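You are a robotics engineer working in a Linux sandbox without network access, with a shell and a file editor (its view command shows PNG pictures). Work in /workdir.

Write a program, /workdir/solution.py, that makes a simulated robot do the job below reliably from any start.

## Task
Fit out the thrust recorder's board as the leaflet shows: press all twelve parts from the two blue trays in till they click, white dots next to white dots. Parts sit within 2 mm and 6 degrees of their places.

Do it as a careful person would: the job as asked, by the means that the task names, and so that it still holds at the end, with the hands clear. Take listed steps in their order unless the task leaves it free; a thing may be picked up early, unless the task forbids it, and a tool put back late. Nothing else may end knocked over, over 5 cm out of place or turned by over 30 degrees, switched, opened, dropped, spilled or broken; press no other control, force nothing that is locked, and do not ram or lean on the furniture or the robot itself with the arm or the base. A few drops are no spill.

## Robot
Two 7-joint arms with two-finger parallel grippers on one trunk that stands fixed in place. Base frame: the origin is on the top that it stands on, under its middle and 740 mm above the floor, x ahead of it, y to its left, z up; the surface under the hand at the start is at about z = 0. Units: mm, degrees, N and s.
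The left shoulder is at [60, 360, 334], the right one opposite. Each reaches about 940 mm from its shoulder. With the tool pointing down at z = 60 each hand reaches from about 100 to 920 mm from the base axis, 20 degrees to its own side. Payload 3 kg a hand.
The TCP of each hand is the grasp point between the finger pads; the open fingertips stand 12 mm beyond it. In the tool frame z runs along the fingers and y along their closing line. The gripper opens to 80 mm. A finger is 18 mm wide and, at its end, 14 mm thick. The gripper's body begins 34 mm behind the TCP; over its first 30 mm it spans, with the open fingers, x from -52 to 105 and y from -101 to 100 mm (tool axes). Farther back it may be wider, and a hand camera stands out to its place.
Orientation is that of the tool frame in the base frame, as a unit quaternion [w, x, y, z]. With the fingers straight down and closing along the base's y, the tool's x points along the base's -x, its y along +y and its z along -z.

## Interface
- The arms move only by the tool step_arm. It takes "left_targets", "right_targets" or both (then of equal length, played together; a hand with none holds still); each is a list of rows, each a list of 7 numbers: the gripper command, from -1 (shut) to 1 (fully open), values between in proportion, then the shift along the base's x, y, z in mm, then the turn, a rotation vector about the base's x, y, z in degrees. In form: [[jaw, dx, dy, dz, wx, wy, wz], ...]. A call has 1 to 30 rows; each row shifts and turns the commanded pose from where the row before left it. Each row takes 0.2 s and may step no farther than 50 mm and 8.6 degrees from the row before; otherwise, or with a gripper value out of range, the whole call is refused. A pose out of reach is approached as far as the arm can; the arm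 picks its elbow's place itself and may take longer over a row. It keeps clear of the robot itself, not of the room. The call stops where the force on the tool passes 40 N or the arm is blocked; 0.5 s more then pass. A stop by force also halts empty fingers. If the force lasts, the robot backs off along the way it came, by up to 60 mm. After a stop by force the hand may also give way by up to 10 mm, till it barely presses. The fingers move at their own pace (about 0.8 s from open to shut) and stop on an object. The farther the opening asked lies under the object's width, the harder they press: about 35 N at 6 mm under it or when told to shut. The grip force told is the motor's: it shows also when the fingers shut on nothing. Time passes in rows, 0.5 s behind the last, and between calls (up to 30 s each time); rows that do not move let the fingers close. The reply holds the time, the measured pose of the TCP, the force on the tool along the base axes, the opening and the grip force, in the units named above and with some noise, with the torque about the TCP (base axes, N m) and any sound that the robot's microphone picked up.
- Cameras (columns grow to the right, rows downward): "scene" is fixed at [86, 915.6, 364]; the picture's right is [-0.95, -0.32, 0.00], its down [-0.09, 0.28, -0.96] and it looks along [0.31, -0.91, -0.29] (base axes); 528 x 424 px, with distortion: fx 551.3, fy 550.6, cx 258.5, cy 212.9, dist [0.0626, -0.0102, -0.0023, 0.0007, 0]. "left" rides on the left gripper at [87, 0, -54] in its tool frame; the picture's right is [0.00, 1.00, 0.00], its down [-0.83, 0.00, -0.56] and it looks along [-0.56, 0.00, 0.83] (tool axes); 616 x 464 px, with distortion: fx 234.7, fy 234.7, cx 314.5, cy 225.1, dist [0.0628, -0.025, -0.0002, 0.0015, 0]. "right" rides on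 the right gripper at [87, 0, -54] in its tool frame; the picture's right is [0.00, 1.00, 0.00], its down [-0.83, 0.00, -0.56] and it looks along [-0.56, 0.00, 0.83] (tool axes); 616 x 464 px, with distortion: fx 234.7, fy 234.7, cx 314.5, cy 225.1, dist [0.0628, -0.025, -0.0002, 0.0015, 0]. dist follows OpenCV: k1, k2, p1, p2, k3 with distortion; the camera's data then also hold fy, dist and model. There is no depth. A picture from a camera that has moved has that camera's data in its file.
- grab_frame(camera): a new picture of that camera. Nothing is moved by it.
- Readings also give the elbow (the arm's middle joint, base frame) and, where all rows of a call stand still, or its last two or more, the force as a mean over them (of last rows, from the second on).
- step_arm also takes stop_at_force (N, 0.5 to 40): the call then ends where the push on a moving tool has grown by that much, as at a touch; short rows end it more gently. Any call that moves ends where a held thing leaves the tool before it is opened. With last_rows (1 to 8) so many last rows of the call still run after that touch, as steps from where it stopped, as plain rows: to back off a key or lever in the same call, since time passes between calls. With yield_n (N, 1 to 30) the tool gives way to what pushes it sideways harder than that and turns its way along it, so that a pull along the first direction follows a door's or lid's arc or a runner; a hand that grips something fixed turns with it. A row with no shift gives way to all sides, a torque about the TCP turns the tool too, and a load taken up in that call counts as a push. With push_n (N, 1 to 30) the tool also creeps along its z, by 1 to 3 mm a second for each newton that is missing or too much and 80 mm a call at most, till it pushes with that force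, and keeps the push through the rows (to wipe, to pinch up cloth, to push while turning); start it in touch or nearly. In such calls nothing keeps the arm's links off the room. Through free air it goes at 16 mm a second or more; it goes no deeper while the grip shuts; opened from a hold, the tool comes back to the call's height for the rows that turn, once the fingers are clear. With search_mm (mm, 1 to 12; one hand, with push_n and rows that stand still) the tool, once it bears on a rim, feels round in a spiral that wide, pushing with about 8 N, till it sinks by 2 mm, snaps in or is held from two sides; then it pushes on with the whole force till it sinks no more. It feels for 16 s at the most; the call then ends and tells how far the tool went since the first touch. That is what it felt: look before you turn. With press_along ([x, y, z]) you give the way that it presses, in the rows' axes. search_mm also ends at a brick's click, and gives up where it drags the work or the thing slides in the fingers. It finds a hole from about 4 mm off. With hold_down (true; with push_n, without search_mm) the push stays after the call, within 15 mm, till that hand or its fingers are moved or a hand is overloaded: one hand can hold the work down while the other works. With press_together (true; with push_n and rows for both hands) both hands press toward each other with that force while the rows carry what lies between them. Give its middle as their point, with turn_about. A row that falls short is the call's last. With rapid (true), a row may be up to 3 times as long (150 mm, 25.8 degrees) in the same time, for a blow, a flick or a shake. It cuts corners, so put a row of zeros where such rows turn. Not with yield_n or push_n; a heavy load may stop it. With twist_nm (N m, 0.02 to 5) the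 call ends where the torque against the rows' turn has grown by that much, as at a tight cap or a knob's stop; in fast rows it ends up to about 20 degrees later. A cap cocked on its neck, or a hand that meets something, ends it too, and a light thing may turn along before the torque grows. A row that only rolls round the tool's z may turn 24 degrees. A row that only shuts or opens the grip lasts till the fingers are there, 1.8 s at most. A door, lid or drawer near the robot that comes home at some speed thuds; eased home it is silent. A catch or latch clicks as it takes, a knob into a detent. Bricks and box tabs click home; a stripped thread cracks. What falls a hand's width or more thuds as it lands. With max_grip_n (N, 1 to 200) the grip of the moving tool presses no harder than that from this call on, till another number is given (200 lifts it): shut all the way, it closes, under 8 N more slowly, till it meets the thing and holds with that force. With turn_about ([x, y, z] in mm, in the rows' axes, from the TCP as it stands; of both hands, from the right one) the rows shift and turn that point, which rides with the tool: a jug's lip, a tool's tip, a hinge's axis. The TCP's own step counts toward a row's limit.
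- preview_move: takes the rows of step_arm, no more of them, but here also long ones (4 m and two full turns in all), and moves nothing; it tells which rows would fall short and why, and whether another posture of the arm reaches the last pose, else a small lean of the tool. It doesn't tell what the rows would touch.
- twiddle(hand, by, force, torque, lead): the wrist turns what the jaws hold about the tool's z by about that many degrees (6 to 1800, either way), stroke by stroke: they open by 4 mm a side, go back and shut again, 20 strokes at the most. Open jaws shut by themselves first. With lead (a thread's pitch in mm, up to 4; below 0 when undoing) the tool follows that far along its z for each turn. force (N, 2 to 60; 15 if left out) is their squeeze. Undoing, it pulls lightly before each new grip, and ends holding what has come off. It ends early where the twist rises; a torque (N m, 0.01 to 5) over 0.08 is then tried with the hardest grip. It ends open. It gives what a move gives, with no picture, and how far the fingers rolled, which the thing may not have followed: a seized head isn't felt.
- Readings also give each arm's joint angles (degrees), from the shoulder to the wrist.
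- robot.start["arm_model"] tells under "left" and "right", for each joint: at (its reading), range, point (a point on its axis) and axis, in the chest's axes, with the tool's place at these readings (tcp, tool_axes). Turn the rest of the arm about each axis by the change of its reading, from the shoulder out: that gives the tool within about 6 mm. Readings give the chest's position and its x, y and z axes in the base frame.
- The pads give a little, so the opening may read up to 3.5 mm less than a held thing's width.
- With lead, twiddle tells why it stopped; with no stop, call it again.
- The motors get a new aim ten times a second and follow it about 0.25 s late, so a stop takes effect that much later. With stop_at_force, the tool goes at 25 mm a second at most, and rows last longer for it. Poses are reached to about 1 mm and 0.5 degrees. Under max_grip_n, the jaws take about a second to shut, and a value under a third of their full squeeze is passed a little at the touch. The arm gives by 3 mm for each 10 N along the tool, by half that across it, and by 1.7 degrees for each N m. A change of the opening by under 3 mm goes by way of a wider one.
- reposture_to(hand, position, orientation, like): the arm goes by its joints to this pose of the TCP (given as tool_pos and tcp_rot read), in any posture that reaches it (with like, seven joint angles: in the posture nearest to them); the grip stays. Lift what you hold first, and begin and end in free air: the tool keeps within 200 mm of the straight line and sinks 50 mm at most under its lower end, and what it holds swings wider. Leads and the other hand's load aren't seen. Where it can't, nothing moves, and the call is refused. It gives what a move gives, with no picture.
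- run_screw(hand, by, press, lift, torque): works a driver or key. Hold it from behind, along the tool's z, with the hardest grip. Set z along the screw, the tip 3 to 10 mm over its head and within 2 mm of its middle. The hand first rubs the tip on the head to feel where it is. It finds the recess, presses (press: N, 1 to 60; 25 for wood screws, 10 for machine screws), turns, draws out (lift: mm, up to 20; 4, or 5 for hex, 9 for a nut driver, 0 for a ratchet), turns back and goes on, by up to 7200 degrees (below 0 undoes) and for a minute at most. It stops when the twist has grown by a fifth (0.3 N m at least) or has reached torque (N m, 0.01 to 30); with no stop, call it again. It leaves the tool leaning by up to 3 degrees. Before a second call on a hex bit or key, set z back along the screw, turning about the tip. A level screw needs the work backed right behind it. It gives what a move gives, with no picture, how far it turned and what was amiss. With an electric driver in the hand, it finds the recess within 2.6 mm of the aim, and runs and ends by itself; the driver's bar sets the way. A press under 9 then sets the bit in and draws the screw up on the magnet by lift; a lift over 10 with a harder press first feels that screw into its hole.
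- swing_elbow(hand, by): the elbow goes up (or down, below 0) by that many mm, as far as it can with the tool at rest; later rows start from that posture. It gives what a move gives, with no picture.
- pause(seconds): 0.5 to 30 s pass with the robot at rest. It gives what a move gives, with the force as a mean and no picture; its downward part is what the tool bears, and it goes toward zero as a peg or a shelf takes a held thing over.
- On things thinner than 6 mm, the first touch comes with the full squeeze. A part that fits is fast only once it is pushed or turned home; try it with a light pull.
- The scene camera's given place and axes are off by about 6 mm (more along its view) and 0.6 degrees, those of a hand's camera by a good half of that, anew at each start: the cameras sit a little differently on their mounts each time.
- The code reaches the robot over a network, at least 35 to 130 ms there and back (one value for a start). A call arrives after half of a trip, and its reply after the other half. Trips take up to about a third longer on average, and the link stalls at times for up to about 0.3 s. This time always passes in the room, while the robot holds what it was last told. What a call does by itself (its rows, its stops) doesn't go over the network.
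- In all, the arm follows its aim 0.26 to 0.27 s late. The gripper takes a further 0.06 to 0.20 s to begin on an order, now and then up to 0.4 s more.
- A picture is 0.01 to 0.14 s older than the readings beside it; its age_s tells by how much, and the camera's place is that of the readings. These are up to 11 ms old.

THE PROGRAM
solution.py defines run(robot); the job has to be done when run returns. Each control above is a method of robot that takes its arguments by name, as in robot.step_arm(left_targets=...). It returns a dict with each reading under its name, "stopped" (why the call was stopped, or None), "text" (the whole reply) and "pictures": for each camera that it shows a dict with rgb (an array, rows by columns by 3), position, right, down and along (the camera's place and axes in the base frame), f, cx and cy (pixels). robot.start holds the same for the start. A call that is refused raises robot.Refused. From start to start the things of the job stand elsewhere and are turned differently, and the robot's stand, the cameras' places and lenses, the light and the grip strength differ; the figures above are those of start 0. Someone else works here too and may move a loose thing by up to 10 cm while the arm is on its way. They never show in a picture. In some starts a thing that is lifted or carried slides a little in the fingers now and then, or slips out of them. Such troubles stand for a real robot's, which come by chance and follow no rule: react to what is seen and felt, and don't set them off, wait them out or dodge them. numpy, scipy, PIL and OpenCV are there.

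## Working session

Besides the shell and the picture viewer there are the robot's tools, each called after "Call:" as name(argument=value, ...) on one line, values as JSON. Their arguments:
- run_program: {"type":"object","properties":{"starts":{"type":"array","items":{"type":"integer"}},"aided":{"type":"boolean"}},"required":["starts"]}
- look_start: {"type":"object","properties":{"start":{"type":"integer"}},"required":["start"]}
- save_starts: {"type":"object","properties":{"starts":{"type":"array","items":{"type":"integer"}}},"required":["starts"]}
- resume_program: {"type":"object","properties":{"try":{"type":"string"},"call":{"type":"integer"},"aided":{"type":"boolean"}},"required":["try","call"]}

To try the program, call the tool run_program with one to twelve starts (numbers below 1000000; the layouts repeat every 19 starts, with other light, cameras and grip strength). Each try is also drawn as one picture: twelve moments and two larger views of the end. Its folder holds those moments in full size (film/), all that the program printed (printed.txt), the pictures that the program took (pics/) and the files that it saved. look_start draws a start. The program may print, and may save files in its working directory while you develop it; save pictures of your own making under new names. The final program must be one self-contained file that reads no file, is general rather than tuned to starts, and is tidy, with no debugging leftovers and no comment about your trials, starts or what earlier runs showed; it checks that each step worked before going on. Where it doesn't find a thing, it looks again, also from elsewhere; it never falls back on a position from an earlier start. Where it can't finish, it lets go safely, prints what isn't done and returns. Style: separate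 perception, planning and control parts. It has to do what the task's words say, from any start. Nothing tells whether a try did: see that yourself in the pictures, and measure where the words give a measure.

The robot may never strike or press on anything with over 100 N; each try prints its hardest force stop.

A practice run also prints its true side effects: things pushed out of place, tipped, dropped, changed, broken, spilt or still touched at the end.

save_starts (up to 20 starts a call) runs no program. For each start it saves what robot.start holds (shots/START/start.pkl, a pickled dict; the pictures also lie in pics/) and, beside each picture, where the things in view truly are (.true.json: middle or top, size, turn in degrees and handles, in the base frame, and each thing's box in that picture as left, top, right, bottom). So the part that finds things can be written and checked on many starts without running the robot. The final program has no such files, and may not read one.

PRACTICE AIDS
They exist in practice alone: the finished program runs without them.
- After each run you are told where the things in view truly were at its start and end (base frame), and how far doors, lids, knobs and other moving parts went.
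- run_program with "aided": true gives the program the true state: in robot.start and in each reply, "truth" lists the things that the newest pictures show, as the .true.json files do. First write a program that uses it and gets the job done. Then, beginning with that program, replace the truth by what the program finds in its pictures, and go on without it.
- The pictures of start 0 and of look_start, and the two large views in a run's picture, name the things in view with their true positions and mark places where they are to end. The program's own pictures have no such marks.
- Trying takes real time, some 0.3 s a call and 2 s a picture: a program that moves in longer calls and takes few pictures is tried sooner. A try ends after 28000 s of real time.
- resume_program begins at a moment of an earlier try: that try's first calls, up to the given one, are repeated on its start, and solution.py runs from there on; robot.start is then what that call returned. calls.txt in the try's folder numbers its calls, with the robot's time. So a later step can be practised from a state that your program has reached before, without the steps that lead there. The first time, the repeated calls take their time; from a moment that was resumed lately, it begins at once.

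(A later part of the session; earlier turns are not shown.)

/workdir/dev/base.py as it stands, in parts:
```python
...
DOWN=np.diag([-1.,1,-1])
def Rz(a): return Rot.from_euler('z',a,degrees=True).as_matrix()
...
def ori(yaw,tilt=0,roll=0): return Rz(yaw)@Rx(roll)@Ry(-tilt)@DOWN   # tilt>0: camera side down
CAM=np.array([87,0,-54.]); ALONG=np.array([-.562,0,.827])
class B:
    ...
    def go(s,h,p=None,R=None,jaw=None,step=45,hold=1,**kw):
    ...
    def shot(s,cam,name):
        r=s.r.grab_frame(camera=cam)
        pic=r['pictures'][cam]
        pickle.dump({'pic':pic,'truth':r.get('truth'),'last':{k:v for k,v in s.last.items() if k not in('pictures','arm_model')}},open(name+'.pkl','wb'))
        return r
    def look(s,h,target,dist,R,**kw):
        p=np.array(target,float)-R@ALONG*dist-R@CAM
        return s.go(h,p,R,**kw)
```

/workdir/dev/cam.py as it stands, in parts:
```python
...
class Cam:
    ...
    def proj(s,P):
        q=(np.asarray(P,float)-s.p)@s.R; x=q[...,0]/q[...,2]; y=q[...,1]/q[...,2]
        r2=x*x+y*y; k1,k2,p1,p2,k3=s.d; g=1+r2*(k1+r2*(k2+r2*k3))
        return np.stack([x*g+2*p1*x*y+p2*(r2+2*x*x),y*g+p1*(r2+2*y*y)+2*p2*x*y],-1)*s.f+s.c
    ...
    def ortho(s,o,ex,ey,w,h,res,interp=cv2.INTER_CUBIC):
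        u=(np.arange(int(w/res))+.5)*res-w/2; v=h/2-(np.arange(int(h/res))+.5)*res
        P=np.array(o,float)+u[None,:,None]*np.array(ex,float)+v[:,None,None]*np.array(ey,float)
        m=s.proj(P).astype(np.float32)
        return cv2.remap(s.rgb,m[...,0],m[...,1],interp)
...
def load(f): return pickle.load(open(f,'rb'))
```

View /workdir/dev/v.png

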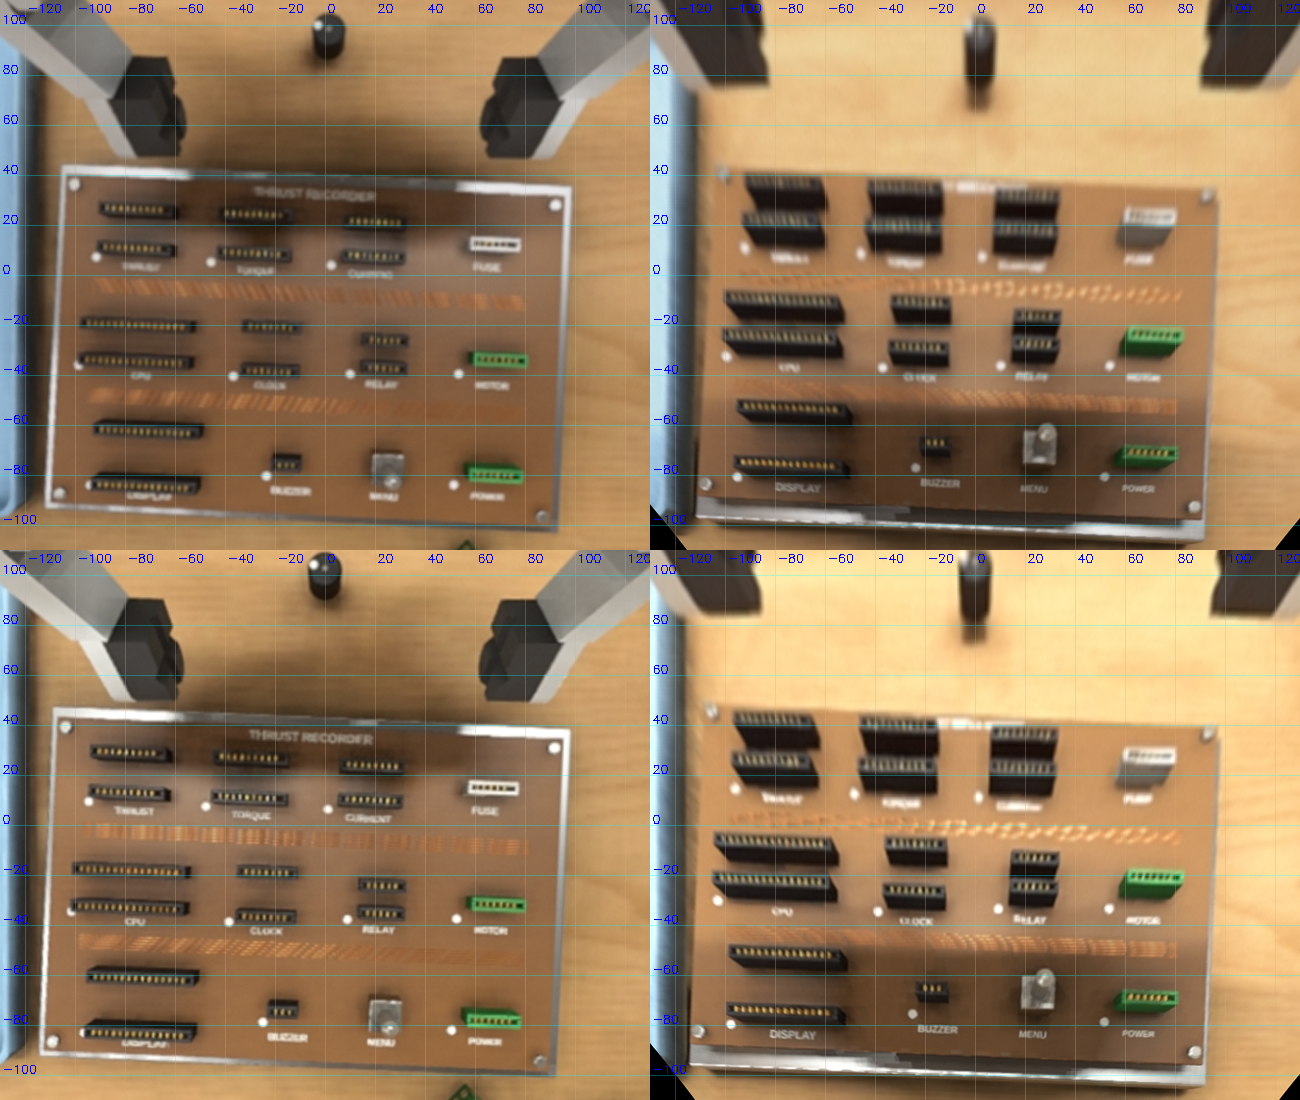

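```bash
cd /workdir/dev; cat > ba0.py <<'E'
from cam import *
from scipy.optimize import least_squares
px=np.array([(96,257),(211,262),(331,265),(78,366),(233,376),(350,374),(459,374),(89,485),(266,476),(453,484)],float)
D=np.stack([354+110-px[:,1]*.4, 6-(px[:,0]*.4-130), np.full(10,14.)],1)
pics=[(h,load(f'../runs/004_start2/cal_{h}_{i}.pkl')['pic']) for h in ('left','right') for i in range(11)]
def find(c,P,search):
    res=.2; W=2*search+9
    im=c.ortho(P,[1,0,0],[0,1,0],W,W,res).astype(np.float32)
    g=im[...,2]
    n=int(7/res)|1; yy,xx=np.mgrid[:n,:n]-n//2; r=np.hypot(xx,yy)*res
    t=cv2.GaussianBlur((r<1.8).astype(np.float32),(0,0),2)
    m=cv2.matchTemplate(g,t,cv2.TM_CCOEFF_NORMED); _,v,_,l=cv2.minMaxLoc(m)
    x,y=l
    if not(0<x<m.shape[1]-1 and 0<y<m.shape[0]-1): return None,0
    dx=.5*(m[y,x-1]-m[y,x+1])/(m[y,x-1]-2*v+m[y,x+1]); dy=.5*(m[y-1,x]-m[y+1,x])/(m[y-1,x]-2*v+m[y+1,x])
    N=int(W/res)
    return P+[(x+dx+n//2+.5)*res-W/2, W/2-(y+dy+n//2+.5)*res,0],v
for NC in (6,9,10):
  corr={'left':np.zeros(NC),'right':np.zeros(NC)} if NC==6 else {h:np.r_[corr[h],np.zeros(NC-len(corr[h]))] for h in corr}
  for it,search in enumerate([7,3,2] if NC==6 else [2]):
    obs=[]
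    for k,(h,p) in enumerate(pics):
        c=Cam(p,corr[h])
        for j in range(10):
            uv=c.proj(D[j])
            if not(8<uv[0]<608 and 8<uv[1]<420): continue
            Q,v=find(c,D[j],search)
            if v>.9: obs.append((k,j,*c.proj(Q)))
    obs=np.array(obs)
    def res(x):
        cs={'left':x[:NC],'right':x[NC:2*NC]}; P=np.c_[x[2*NC:-1].reshape(10,2),np.full(10,x[-1])]
        o=[]
        for k,(h,p) in enumerate(pics):
            m=obs[obs[:,0]==k]
            o.append((Cam(p,cs[h]).proj(P[m[:,1].astype(int)])-m[:,2:]).ravel())
        return np.concatenate(o)
    s=least_squares(res,np.r_[corr['left'],corr['right'],D[:,:2].ravel(),D[0,2]],loss='soft_l1',f_scale=.3)
    x=s.x; corr={'left':x[:NC],'right':x[NC:2*NC]}; D=np.c_[x[2*NC:-1].reshape(10,2),np.full(10,x[-1])]
    r=res(x).reshape(-1,2); print(NC,len(obs),'rms',np.sqrt((r**2).mean()).round(3),'med',np.median(np.abs(r)).round(3),'z',x[-1].round(2))
  np.set_printoptions(precision=2,suppress=True,linewidth=160)
  print(corr)
  if NC==6:
    for k in range(22): print(k,(obs[:,0]==k).sum(),r[obs[:,0]==k].mean(0),r[obs[:,0]==k].std(0))
    pickle.dump((corr,D),open('cal4.pkl','wb'))
print(D)
E
python3 ba0.py
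```

```text
6 195 rms 0.716 med 0.341 z 17.93
6 195 rms 0.716 med 0.342 z 17.93
6 195 rms 0.716 med 0.342 z 17.93
{'left': array([ 1.94, -0.06, -3.27, -0.26,  0.33, -0.21]), 'right': array([ 2.05, -1.4 , -2.52,  0.02, -0.2 , -0.31])}
0 10 [-0.22 -0.03] [0.39 0.15]
1 10 [0.04 0.7 ] [0.2  0.18]
2 9 [0.15 0.31] [0.13 0.13]
3 10 [-0.3   0.39] [0.15 0.15]
4 9 [-0.49 -0.04] [0.27 0.16]
5 9 [-0.77 -0.5 ] [0.3  0.32]
6 7 [-0.88 -0.53] [0.28 0.32]
7 9 [1.05 0.17] [0.1 0.2]
8 10 [ 0.97 -0.27] [0.07 0.27]
9 7 [ 1.53 -0.56] [0.12 0.38]
10 9 [-0.01 -0.05] [0.13 0.19]
11 8 [-0.05  0.03] [0.38 0.15]
12 10 [ 0.19 -0.64] [0.31 0.17]
13 9 [-0.01 -0.26] [0.14 0.16]
14 10 [-0.1  -0.07] [0.12 0.14]
15 9 [0.38 0.02] [0.27 0.22]
16 8 [1.4  0.53] [0.3  0.39]
17 6 [1.68 1.07] [0.36 0.53]
18 9 [-0.82 -0.61] [0.31 0.22]
19 10 [-0.93  0.58] [0.3  0.45]
20 7 [-1.75  1.34] [0.65 0.73]
21 10 [ 0.22 -0.11] [0.14 0.18]
9 195 rms 0.691 med 0.359 z 17.84
{'left': array([ 2.34, -0.87, -3.21, -0.07,  0.45, -0.17,  0.31,  1.18, -2.07]), 'right': array([ 2.3 , -0.99, -3.79, -0.27, -0.23, -0.27,  0.79,  0.26,  1.89])}
10 195 rms 0.691 med 0.36 z 17.84
{'left': array([ 2.37, -0.89, -3.1 , -0.08,  0.42, -0.16,  0.27,  1.11, -2.06, -0.11]), 'right': array([ 2.32, -0.99, -3.8 , -0.27, -0.24, -0.27,  0.8 ,  0.27,  1.92, -0.01])}
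[[361.18 100.39  17.84]
 [359.35  54.36  17.84]
 [358.37   6.29  17.84]
 [317.79 107.22  17.84]
 [313.88  45.24  17.84]
 [314.98  -1.42  17.84]
 [315.24 -44.56  17.84]
 [270.03 102.32  17.84]
 [274.21  31.83  17.84]
 [271.19 -42.75  17.84]]
```

```bash
cd /workdir/dev; cat > ba1.py <<'E'
exec(open('ba0.py').read().split('for NC in')[0])
np.set_printoptions(precision=2,suppress=True,linewidth=160)
corr,D=pickle.load(open('cal4.pkl','rb'))
obs=[]
for k,(h,p) in enumerate(pics):
    c=Cam(p,corr[h])
    for j in range(10):
        uv=c.proj(D[j])
        if not(8<uv[0]<608 and 8<uv[1]<420): continue
        Q,v=find(c,D[j],2.5)
        if v>.92: obs.append((k,j,*c.proj(Q)))
obs=np.array(obs); cen=D.mean(0)
for NC,full in ((6,0),(6,1),(9,1)):
  for hh in ('left','right'):
    def res(x):
        P=np.c_[x[NC:NC+20].reshape(10,2),np.full(10,x[NC+20])]
        if full: P[:,2]+=(P[:,:2]-cen[:2])@x[-2:]/57.3
        o=[]
        for k,(h,p) in enumerate(pics):
            m=obs[obs[:,0]==k]
            if h==hh: o.append((Cam(p,x[:NC]).proj(P[m[:,1].astype(int)])-m[:,2:]).ravel())
        return np.concatenate(o)
    s=least_squares(res,np.r_[corr[hh],np.zeros(NC-6),D[:,:2].ravel(),D[0,2],np.zeros(2*full)],loss='soft_l1',f_scale=.3)
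    r=res(s.x).reshape(-1,2); P=s.x[NC:NC+20].reshape(10,2)
    print(NC,full,hh,'rms',np.sqrt((r**2).mean()).round(3),s.x[:NC],'cen',P.mean(0),s.x[NC+20:],'span',np.linalg.norm(P[0]-P[9]).round(2),np.degrees(np.arctan2(*(P[0]-P[9])[::-1])).round(2))
    if NC==6 and full:
        ks=np.array([k for k in obs[:,0] if pics[int(k)][0]==hh])
        print(np.array([r[ks==k].mean(0) for k in np.unique(ks)]).T)
E
python3 ba1.py
```

```text
6 0 left rms 0.195 [ 2.06 -0.77 -3.49 -0.36  0.33 -0.28] cen [314.9   35.94] [17.78] span 169.06 57.86
6 0 right rms 0.234 [ 1.65 -0.54 -1.73  0.14 -0.08 -0.14] cen [316.54  35.81] [17.95] span 169.1 57.88
6 1 left rms 0.189 [ 2.08 -0.59 -3.51 -0.3   0.33 -0.28] cen [314.91  35.95] [17.79 -0.25  0.02] span 169.12 57.87
[[-0.19  0.04  0.08 -0.29  0.02 -0.04  0.06  0.33 -0.12  0.1  -0.01]
 [-0.26  0.26  0.05  0.1  -0.03  0.01  0.07 -0.04  0.08 -0.06 -0.28]]
6 1 right rms 0.232 [ 1.63 -0.43 -1.74  0.18 -0.08 -0.14] cen [316.55  35.8 ] [17.97 -0.12  0.05] span 169.12 57.87
[[-0.07 -0.04  0.03 -0.24 -0.43  0.34  0.26  0.    0.25 -0.18  0.18]
 [ 0.44 -0.15 -0.08  0.23  0.09 -0.07  0.1  -0.44 -0.05  0.03  0.02]]
9 1 left rms 0.187 [ 2.13 -0.68 -3.76 -0.33  0.33 -0.28  0.24  0.1   0.03] cen [314.92  35.95] [17.71 -0.24  0.02] span 169.09 57.87
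9 1 right rms 0.229 [ 1.46 -0.68 -1.78  0.2  -0.06 -0.13  0.13 -0.24 -0.45] cen [316.56  35.8 ] [17.91 -0.07  0.06] span 169.09 57.87
```

```bash
cd /workdir; cat dev/base.py > solution.py; cat >> solution.py <<'E'
HP=np.array([[x,y,z] for x in(-22,22) for y in(-102,102) for z in(-34,-110)]+[[115,0,-65],[102,0,-47],[-52,0,-44],[0,55,12],[0,-55,12],[50,0,-250],[-50,0,-250]],float)
def run(robot):
    b=B(robot)
    T={}
    for t in robot.start['truth']: T.setdefault(t['name'],[]).append(t)
    lf=T['thrust recorder leaflet'][0]['centre']
    def ok(h,p,R):
        W=HP@R.T+p
        if np.any((W[:,0]>lf[0]-112+W[:,2]*.6)&(abs(W[:,1]-lf[1])<240)): return False
        if np.any((W[:,1]>lf[1]+450)&(W[:,2]<130)): return False
        p0,R0=b.cmd[h]; w=Rot.from_matrix(R@R0.T).as_rotvec(degrees=True)
        up=p+[0,0,60]
        r=robot.preview_move(**{h+'_targets':[[1,*map(float,up-p0),*map(float,w)],[1,0,0,-60,0,0,0]]})
        return 'every row' in r['text']
    def view(h,name,tg,d,yaw,tilt,off=0):
        R=ori(yaw,tilt); al=ori(yaw,tilt-off)@ALONG
        p=np.array(tg,float)-al*d-R@CAM
        if not ok(h,p,R): print('skip',name); return
        b.go(h,p+[0,0,50],R); b.go(h,p,R,hold=2); b.shot(h,name); b.go(h,p+[0,0,50],R,hold=0)
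    b.go('left',[400,300,300]); b.go('right',[400,-400,260])
    bd=T['recorder carrier board'][0]; c=np.array(bd['centre'],float)
    for h,sg in (('left',1),('right',-1)):
        b.go(h,[c[0],c[1],200],DOWN)
        for i,(yaw,tilt,d) in enumerate([(0,-25,160),(0,5,160),(-60,-15,160),(-30,-15,160),(60,-15,160)]):
            b.look(h,c,d,ori(yaw,tilt),hold=2); b.shot(h,f'cal_{h}_{i}')
        b.go(h,[c[0],c[1],150],DOWN)
        if h=='left':
            Rb=Rz(bd['yaw'])
            k=0
            for u in (-65,0,65):
                for v in(-30,30):
                    view(h,f'bd_{k}',c+Rb@[u,v,6],110,0,-5,29); k+=1
            for u,v,yaw in[(70,-30,0),(30,-40,-60),(-60,-20,0),(70,20,-80)]:
                view(h,f'bd_{k}',c+Rb@[u,v,6],80,yaw,28); k+=1
            b.go(h,[c[0],c[1],150],DOWN)
        for n,L in T.items():
            for j,t in enumerate(L):
                if 'size' not in t or t['size'][0]>50 or (t['centre'][1]>c[1])!=(h=='left'): continue
                nm=n.split()[1]+str(j); tg=np.array(t['centre'],float)
                b.go(h,[min(tg[0],400),tg[1],160],ori(0))
                for yaw in (0,-85,85):
                    view(h,f'{nm}_{yaw}',tg,72,yaw,27)
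                    view(h,f'{nm}_{yaw}t',tg,100,yaw,0,28)
                b.go(h,b.cmd[h][0]*[1,1,0]+[0,0,170],ori(0))
        b.go(h,[350,sg*400,250],DOWN)
    b.go('right',[330,-60,150],ori(0),jaw=1)
    b.go('left',[330,300,200],ori(-90,30))
    b.go('right',[330,-60,150],ori(75,-10),jaw=1)
    b.look('left',[330,-60,148],150,ori(-90,56)); b.shot('left','pad0')
    b.go('right',jaw=-0.7,hold=5); b.shot('left','pad1'); b.shot('right','pad2')
E
sed -i '/b.go(.right.,\[330,-60,150\],ori(0),jaw=1)/,$d' solution.py; cat >> solution.py <<'E'
    for j,jaw in enumerate([0,-.5,-.8,-1]):
        b.go('right',jaw=jaw,hold=5); b.shot('right',f'pad{j}')
E
```

```text
(no output)
```

Call:
run_program(starts=[1], aided=true)

```text
start 1: the program ran to its end; ended at 300 s after 300 calls; force stops 0; side effects: none; picture: runs/005_start1/film.png
truly, at the start (base frame, mm): recorder carrier board middle [338.0, -80.0, 18.0], turned -3.0 degrees; blue processor module middle [278.0, 114.0, 10.0], turned -102.0 degrees; green amplifier module middle [323.0, 277.0, 9.0], turned -118.0 degrees; green amplifier module middle [450.0, -302.0, 9.0], turned 127.0 degrees; red current module middle [352.0, -407.0, 10.0], turned 108.0 degrees; purple clock module middle [312.0, 346.0, 6.0], turned -42.0 degrees; teal display module middle [200.0, 267.0, 6.0], turned 147.0 degrees; orange relay middle [238.0, -359.0, 10.0], turned 2.0 degrees; black buzzer middle [462.0, 286.0, 11.0], turned -166.0 degrees; yellow fuse middle [478.0, -59.0, 9.0], turned -121.0 degrees; green terminal plug middle [271.0, 45.0, 6.0], turned -155.0 degrees; green terminal plug middle [316.0, 190.0, 10.0], turned 34.0 degrees; silver menu knob middle [275.0, -305.0, 12.0], turned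 -3.0 degrees; thrust recorder leaflet middle [611.0, -32.0, 133.0], turned -91.0 degrees; blue parts tray middle [365.0, -315.0, 7.0], turned -90.0 degrees; yellow duster middle [341.0, -644.0, 17.0]
truly, at the end (base frame, mm): recorder carrier board middle [338.0, -80.0, 18.0], turned -3.0 degrees; blue processor module middle [278.0, 114.0, 10.0], turned -102.0 degrees; green amplifier module middle [323.0, 277.0, 9.0], turned -118.0 degrees; green amplifier module middle [450.0, -302.0, 9.0], turned 127.0 degrees; red current module middle [352.0, -407.0, 10.0], turned 108.0 degrees; purple clock module middle [312.0, 346.0, 6.0], turned -42.0 degrees; teal display module middle [200.0, 267.0, 6.0], turned 147.0 degrees; orange relay middle [238.0, -359.0, 10.0], turned 2.0 degrees; black buzzer middle [462.0, 286.0, 11.0], turned -166.0 degrees; yellow fuse middle [478.0, -59.0, 9.0], turned -121.0 degrees; green terminal plug middle [271.0, 45.0, 6.0], turned -155.0 degrees; green terminal plug middle [316.0, 190.0, 10.0], turned 34.0 degrees; silver menu knob middle [275.0, -305.0, 12.0], turned -3.0 degrees; blue parts tray middle [365.0, -315.0, 7.0], turned -90.0 degrees; teal junior t-shirt middle [366.0, 500.0, 38.0]; white laundry tub middle [360.0, 510.0, 35.0], turned 0.0 degrees
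F [0.0, -0.1, 0.6] w 80.0 {'t': 265.9}
right go [ 355.4 -368.2   36.1] err [-0.8  1.4  0.4] [ 0.01 -0.09 -0.19] F [0.0, -1.3, -0.2] w 80.0 {'t': 267.3}
right go [ 355.4 -368.2   86.1] err [-0.9  0.   0.5] [-0.08 -0.16 -0.21] F [-0.1, 0.6, 0.1] w 80.0 {'t': 268.3}
right go [ 358.6 -331.1  105.4] err [-1.   0.3 -1.1] [-0.09 -0.24  0.06] F [0.1, 0.3, -0.7] w 80.0 {'t': 269.9}
right go [ 358.6 -331.1   55.4] err [-1.3  0.5 -0. ] [-0.01 -0.16  0.06] F [0.9, 0.2, 0.3] w 80.0 {'t': 271.3}
right go [ 358.6 -331.1  105.4] err [-1.4  0.5 -1.3] [-0.01 -0.16  0.06] F [0.6, 0.1, 0.5] w 80.0 {'t': 272.4}
right go [ 358.6 -331.1  170. ] err [-0.9  0.5 -1.2] [-0.11  0.23  0.  ] F [-0.4, 0.0, -0.5] w 80.0 {'t': 275.4}
right go [ 238. -359.  160.] err [85.8 18.5  6.9] [-0.11  0.    0.11] F [-0.2, 0.1, 0.1] w 80.0 {'t': 276.2}
skip relay0_0
skip relay0_0t
skip relay0_-85
skip relay0_-85t
skip relay0_85
skip relay0_85t
right go [ 323.8 -340.5  170. ] err [0.1 0.5 0.2] [-0.11  0.23  0.11] F [0.6, -0.6, 0.3] w 80.0 {'t': 277.4}
right go [ 275. -305.  160.] err [ 48.8 -35.   10.2] [-0.11  0.23  0.11] F [-0.4, -0.3, 0.1] w 80.0 {'t': 278.2}
skip menu0_0
right go [ 351.2 -305.   107.4] err [-0.3  1.5  0.2] [ 0.34  0.11 -0.46] F [-0.1, -0.8, 0.3] w 80.0 {'t': 279.5}
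right go [ 351.2 -305.    57.4] err [0.2 1.7 2.3] [ 0.23 -0.34 -0.34] F [0.1, -0.1, 0.2] w 80.0 {'t': 280.9}
right go [ 351.2 -305.   107.4] err [-2.3  0.2  1.7] [ 0.34 -0.34 -0.34] F [0.0, 0.0, 0.0] w 80.0 {'t': 281.9}
skip menu0_-85
skip menu0_-85t
skip menu0_85
right go [ 281.6 -229.1  107.4] err [-0.6  1.8  0.3] [ 0.33  0.15 -0.27] F [-0.2, -0.2, -0.6] w 80.0 {'t': 285.1}
right go [ 281.6 -229.1   57.4] err [-1.3  1.8  0.3] [ 0.42  0.23 -0.27] F [-0.6, 0.3, 0.7] w 80.0 {'t': 286.4}
right go [ 281.6 -229.1  107.4] err [0.1 1.6 2. ] [ 0.42  0.23 -0.27] F [-0.3, 0.0, -0.2] w 80.0 {'t': 287.4}
right go [ 281.6 -229.1  170. ] err [-0.8  1.5  1.5] [ 0.23 -0.23 -0.46] F [-0.6, -0.2, 0.6] w 80.0 {'t': 290.4}
right go [ 350 -400  250] err [-33.3  82.5 -37.7] [ 0.34 -0.11 -0.34] F [-0.2, -0.4, -0.1] w 80.0 {'t': 291.6}
right go [ 316.7 -317.5  212.3] err [ 0.   0.1 -0.1] [0. 0. 0.] F [-0.3, -0.3, 0.0] w 40.2 {'t': 293.8}
right go [ 316.7 -317.5  212.3] err [ 0.   0.1 -0.1] [0. 0. 0.] F [-0.7, 0.3, -0.3] w 20.1 {'t': 295.8}
right go [ 316.7 -317.5  212.3] err [ 0.   0.1 -0.1] [0. 0. 0.] F [-0.6, -0.2, 0.7] w 8.2 {'t': 298.0}
right go [ 316.7 -317.5  212.3] err [ 0.   0.1 -0.2] [0. 0. 0.] F [-0.2, -0.2, 0.4] w 0.0 {'t': 300.1}
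```

```bash
cd /workdir/dev; ls ../runs/005_start1/*.pkl | xargs -n1 basename | tr '\n' ' '; cat > crops.py <<'E'
import sys,glob,os
from cam import *
def crops(run,names,out,cols=6,W=110,sc=2.3):
    ims=[]
    for n in names:
        for f in sorted(glob.glob(f'../runs/{run}/{n}_*.pkl')):
            d=load(f); c=Cam(d['pic']); nm=os.path.basename(f)[:-4]
            ts=[t for t in d['truth'] if t['name'].split()[1]==n[:-1]]
            us=[c.proj(t['centre']) for t in ts]; u=min(us,key=lambda u:abs(u[0]-314)).astype(int)
            im=cv2.getRectSubPix(c.rgb,(W+20,W),(float(u[0]),float(u[1])))[::-1,::-1,::-1]
            im=cv2.resize(im,None,fx=sc,fy=sc,interpolation=cv2.INTER_CUBIC); cv2.putText(im,nm,(3,12),0,.45,(255,255,255),1); ims.append(im)
    while len(ims)%cols: ims.append(ims[0]*0)
    cv2.imwrite(out,np.vstack([np.hstack(ims[i:i+cols]) for i in range(0,len(ims),cols)]))
if __name__=='__main__': crops(sys.argv[1],sys.argv[2:],'v.png')
E
python3 crops.py 005_start1 processor0 amplifier0 current0 terminal0 terminal1 buzzer0 fuse0 clock0 menu0 display0
```

```text
amplifier0_-85.pkl amplifier0_-85t.pkl amplifier0_0t.pkl amplifier0_85.pkl amplifier0_85t.pkl amplifier1_-85t.pkl amplifier1_0.pkl bd_0.pkl bd_1.pkl bd_2.pkl bd_3.pkl bd_4.pkl bd_5.pkl bd_6.pkl bd_7.pkl bd_8.pkl bd_9.pkl buzzer0_-85.pkl buzzer0_0.pkl buzzer0_85.pkl buzzer0_85t.pkl cal_left_0.pkl cal_left_1.pkl cal_left_2.pkl cal_left_3.pkl cal_left_4.pkl cal_right_0.pkl cal_right_1.pkl cal_right_2.pkl cal_right_3.pkl cal_right_4.pkl current0_-85.pkl current0_-85t.pkl current0_0.pkl current0_0t.pkl current0_85.pkl current0_85t.pkl menu0_0t.pkl menu0_85t.pkl pad0.pkl pad1.pkl pad2.pkl pad3.pkl processor0_-85.pkl processor0_-85t.pkl processor0_85.pkl processor0_85t.pkl terminal0_-85.pkl terminal0_-85t.pkl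 terminal0_0.pkl terminal0_0t.pkl terminal0_85.pkl terminal0_85t.pkl terminal1_-85.pkl terminal1_-85t.pkl terminal1_0.pkl terminal1_0t.pkl 
```

View /workdir/dev/v.png

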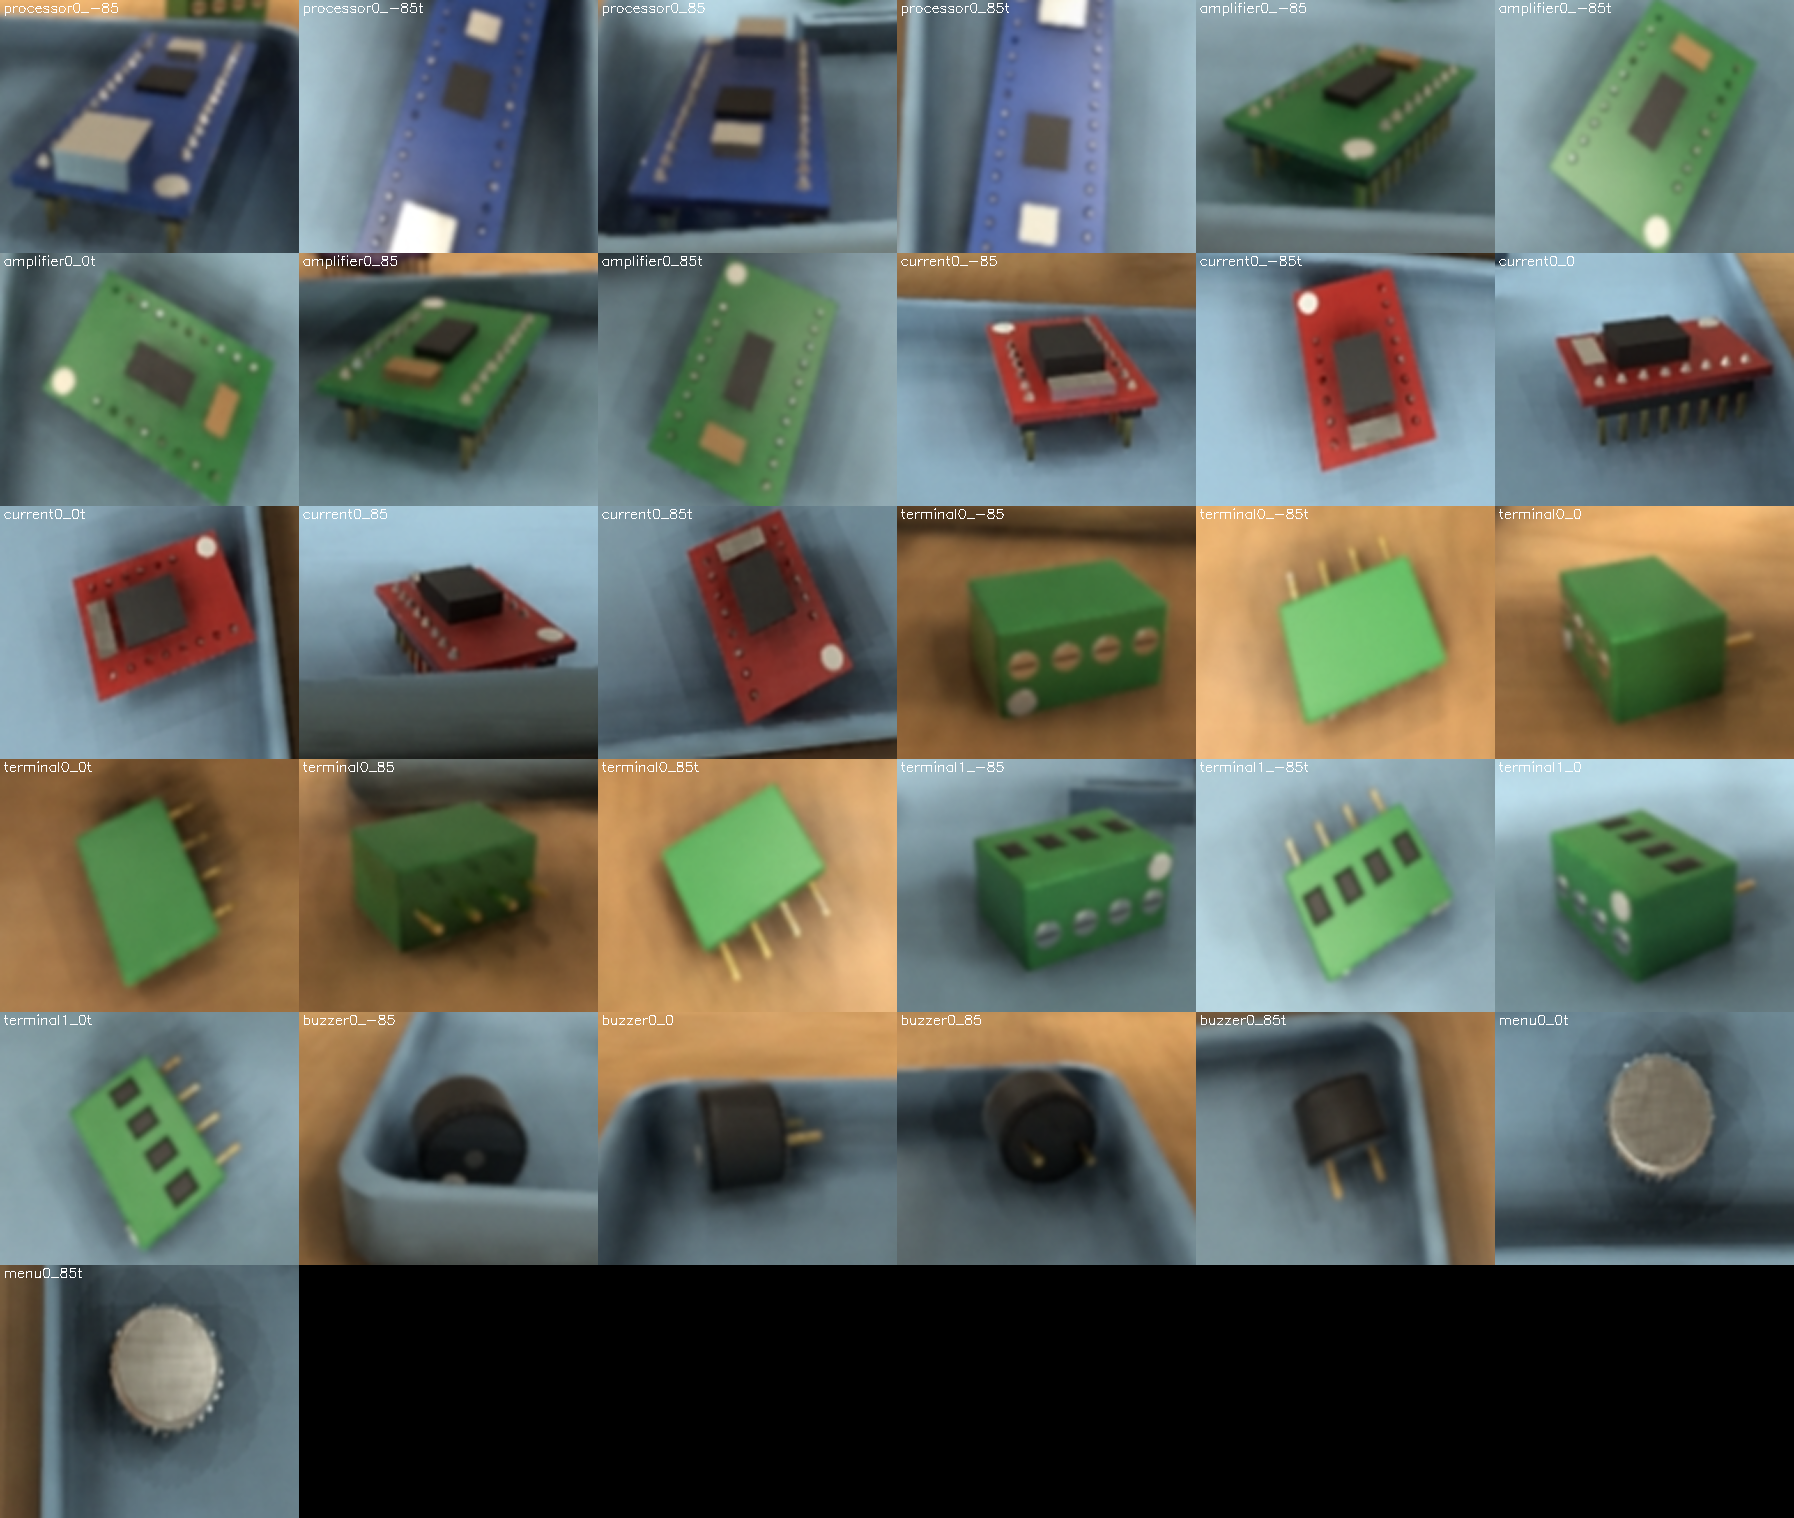

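```bash
cd /workdir/dev; python3 -c "
from cam import *
R='../runs/005_start1/'
def cr(n,x,y,w,h,s): return cv2.resize(load(R+n+'.pkl')['pic']['rgb'][::-1,::-1,::-1][y:y+h,x:x+w],None,fx=s,fy=s,interpolation=cv2.INTER_CUBIC)
a=np.hstack([cr('bd_7',150,150,300,200,2.5),cr('bd_9',150,150,300,200,2.5)])
b=np.hstack([cr('pad1',225,60,150,120,5),cr('pad3',225,60,150,120,5)])
cv2.imwrite('v.png',np.vstack([a,b]))
"; cd ..; python3 - <<'E'
s=open('solution.py').read()
s=s.replace("or (t['centre'][1]>c[1])!=(h=='left'): continue","or (t['centre'][1]>c[1])!=(h=='left') or n.split()[1] in ('amplifier','terminal','current'): continue")
s=s.replace("        if h=='left':\n","        if 0:\n").replace("b.go(h,[min(tg[0],400),tg[1],160],ori(0))","b.go(h,[350,tg[1],160],ori(0))").replace("for yaw in (0,-85,85):","for yaw in (0,-85,85,-45):").replace("[0,-.5,-.8,-1]","[]")
open('solution.py','w').write(s)
E
```

```text
(no output)
```

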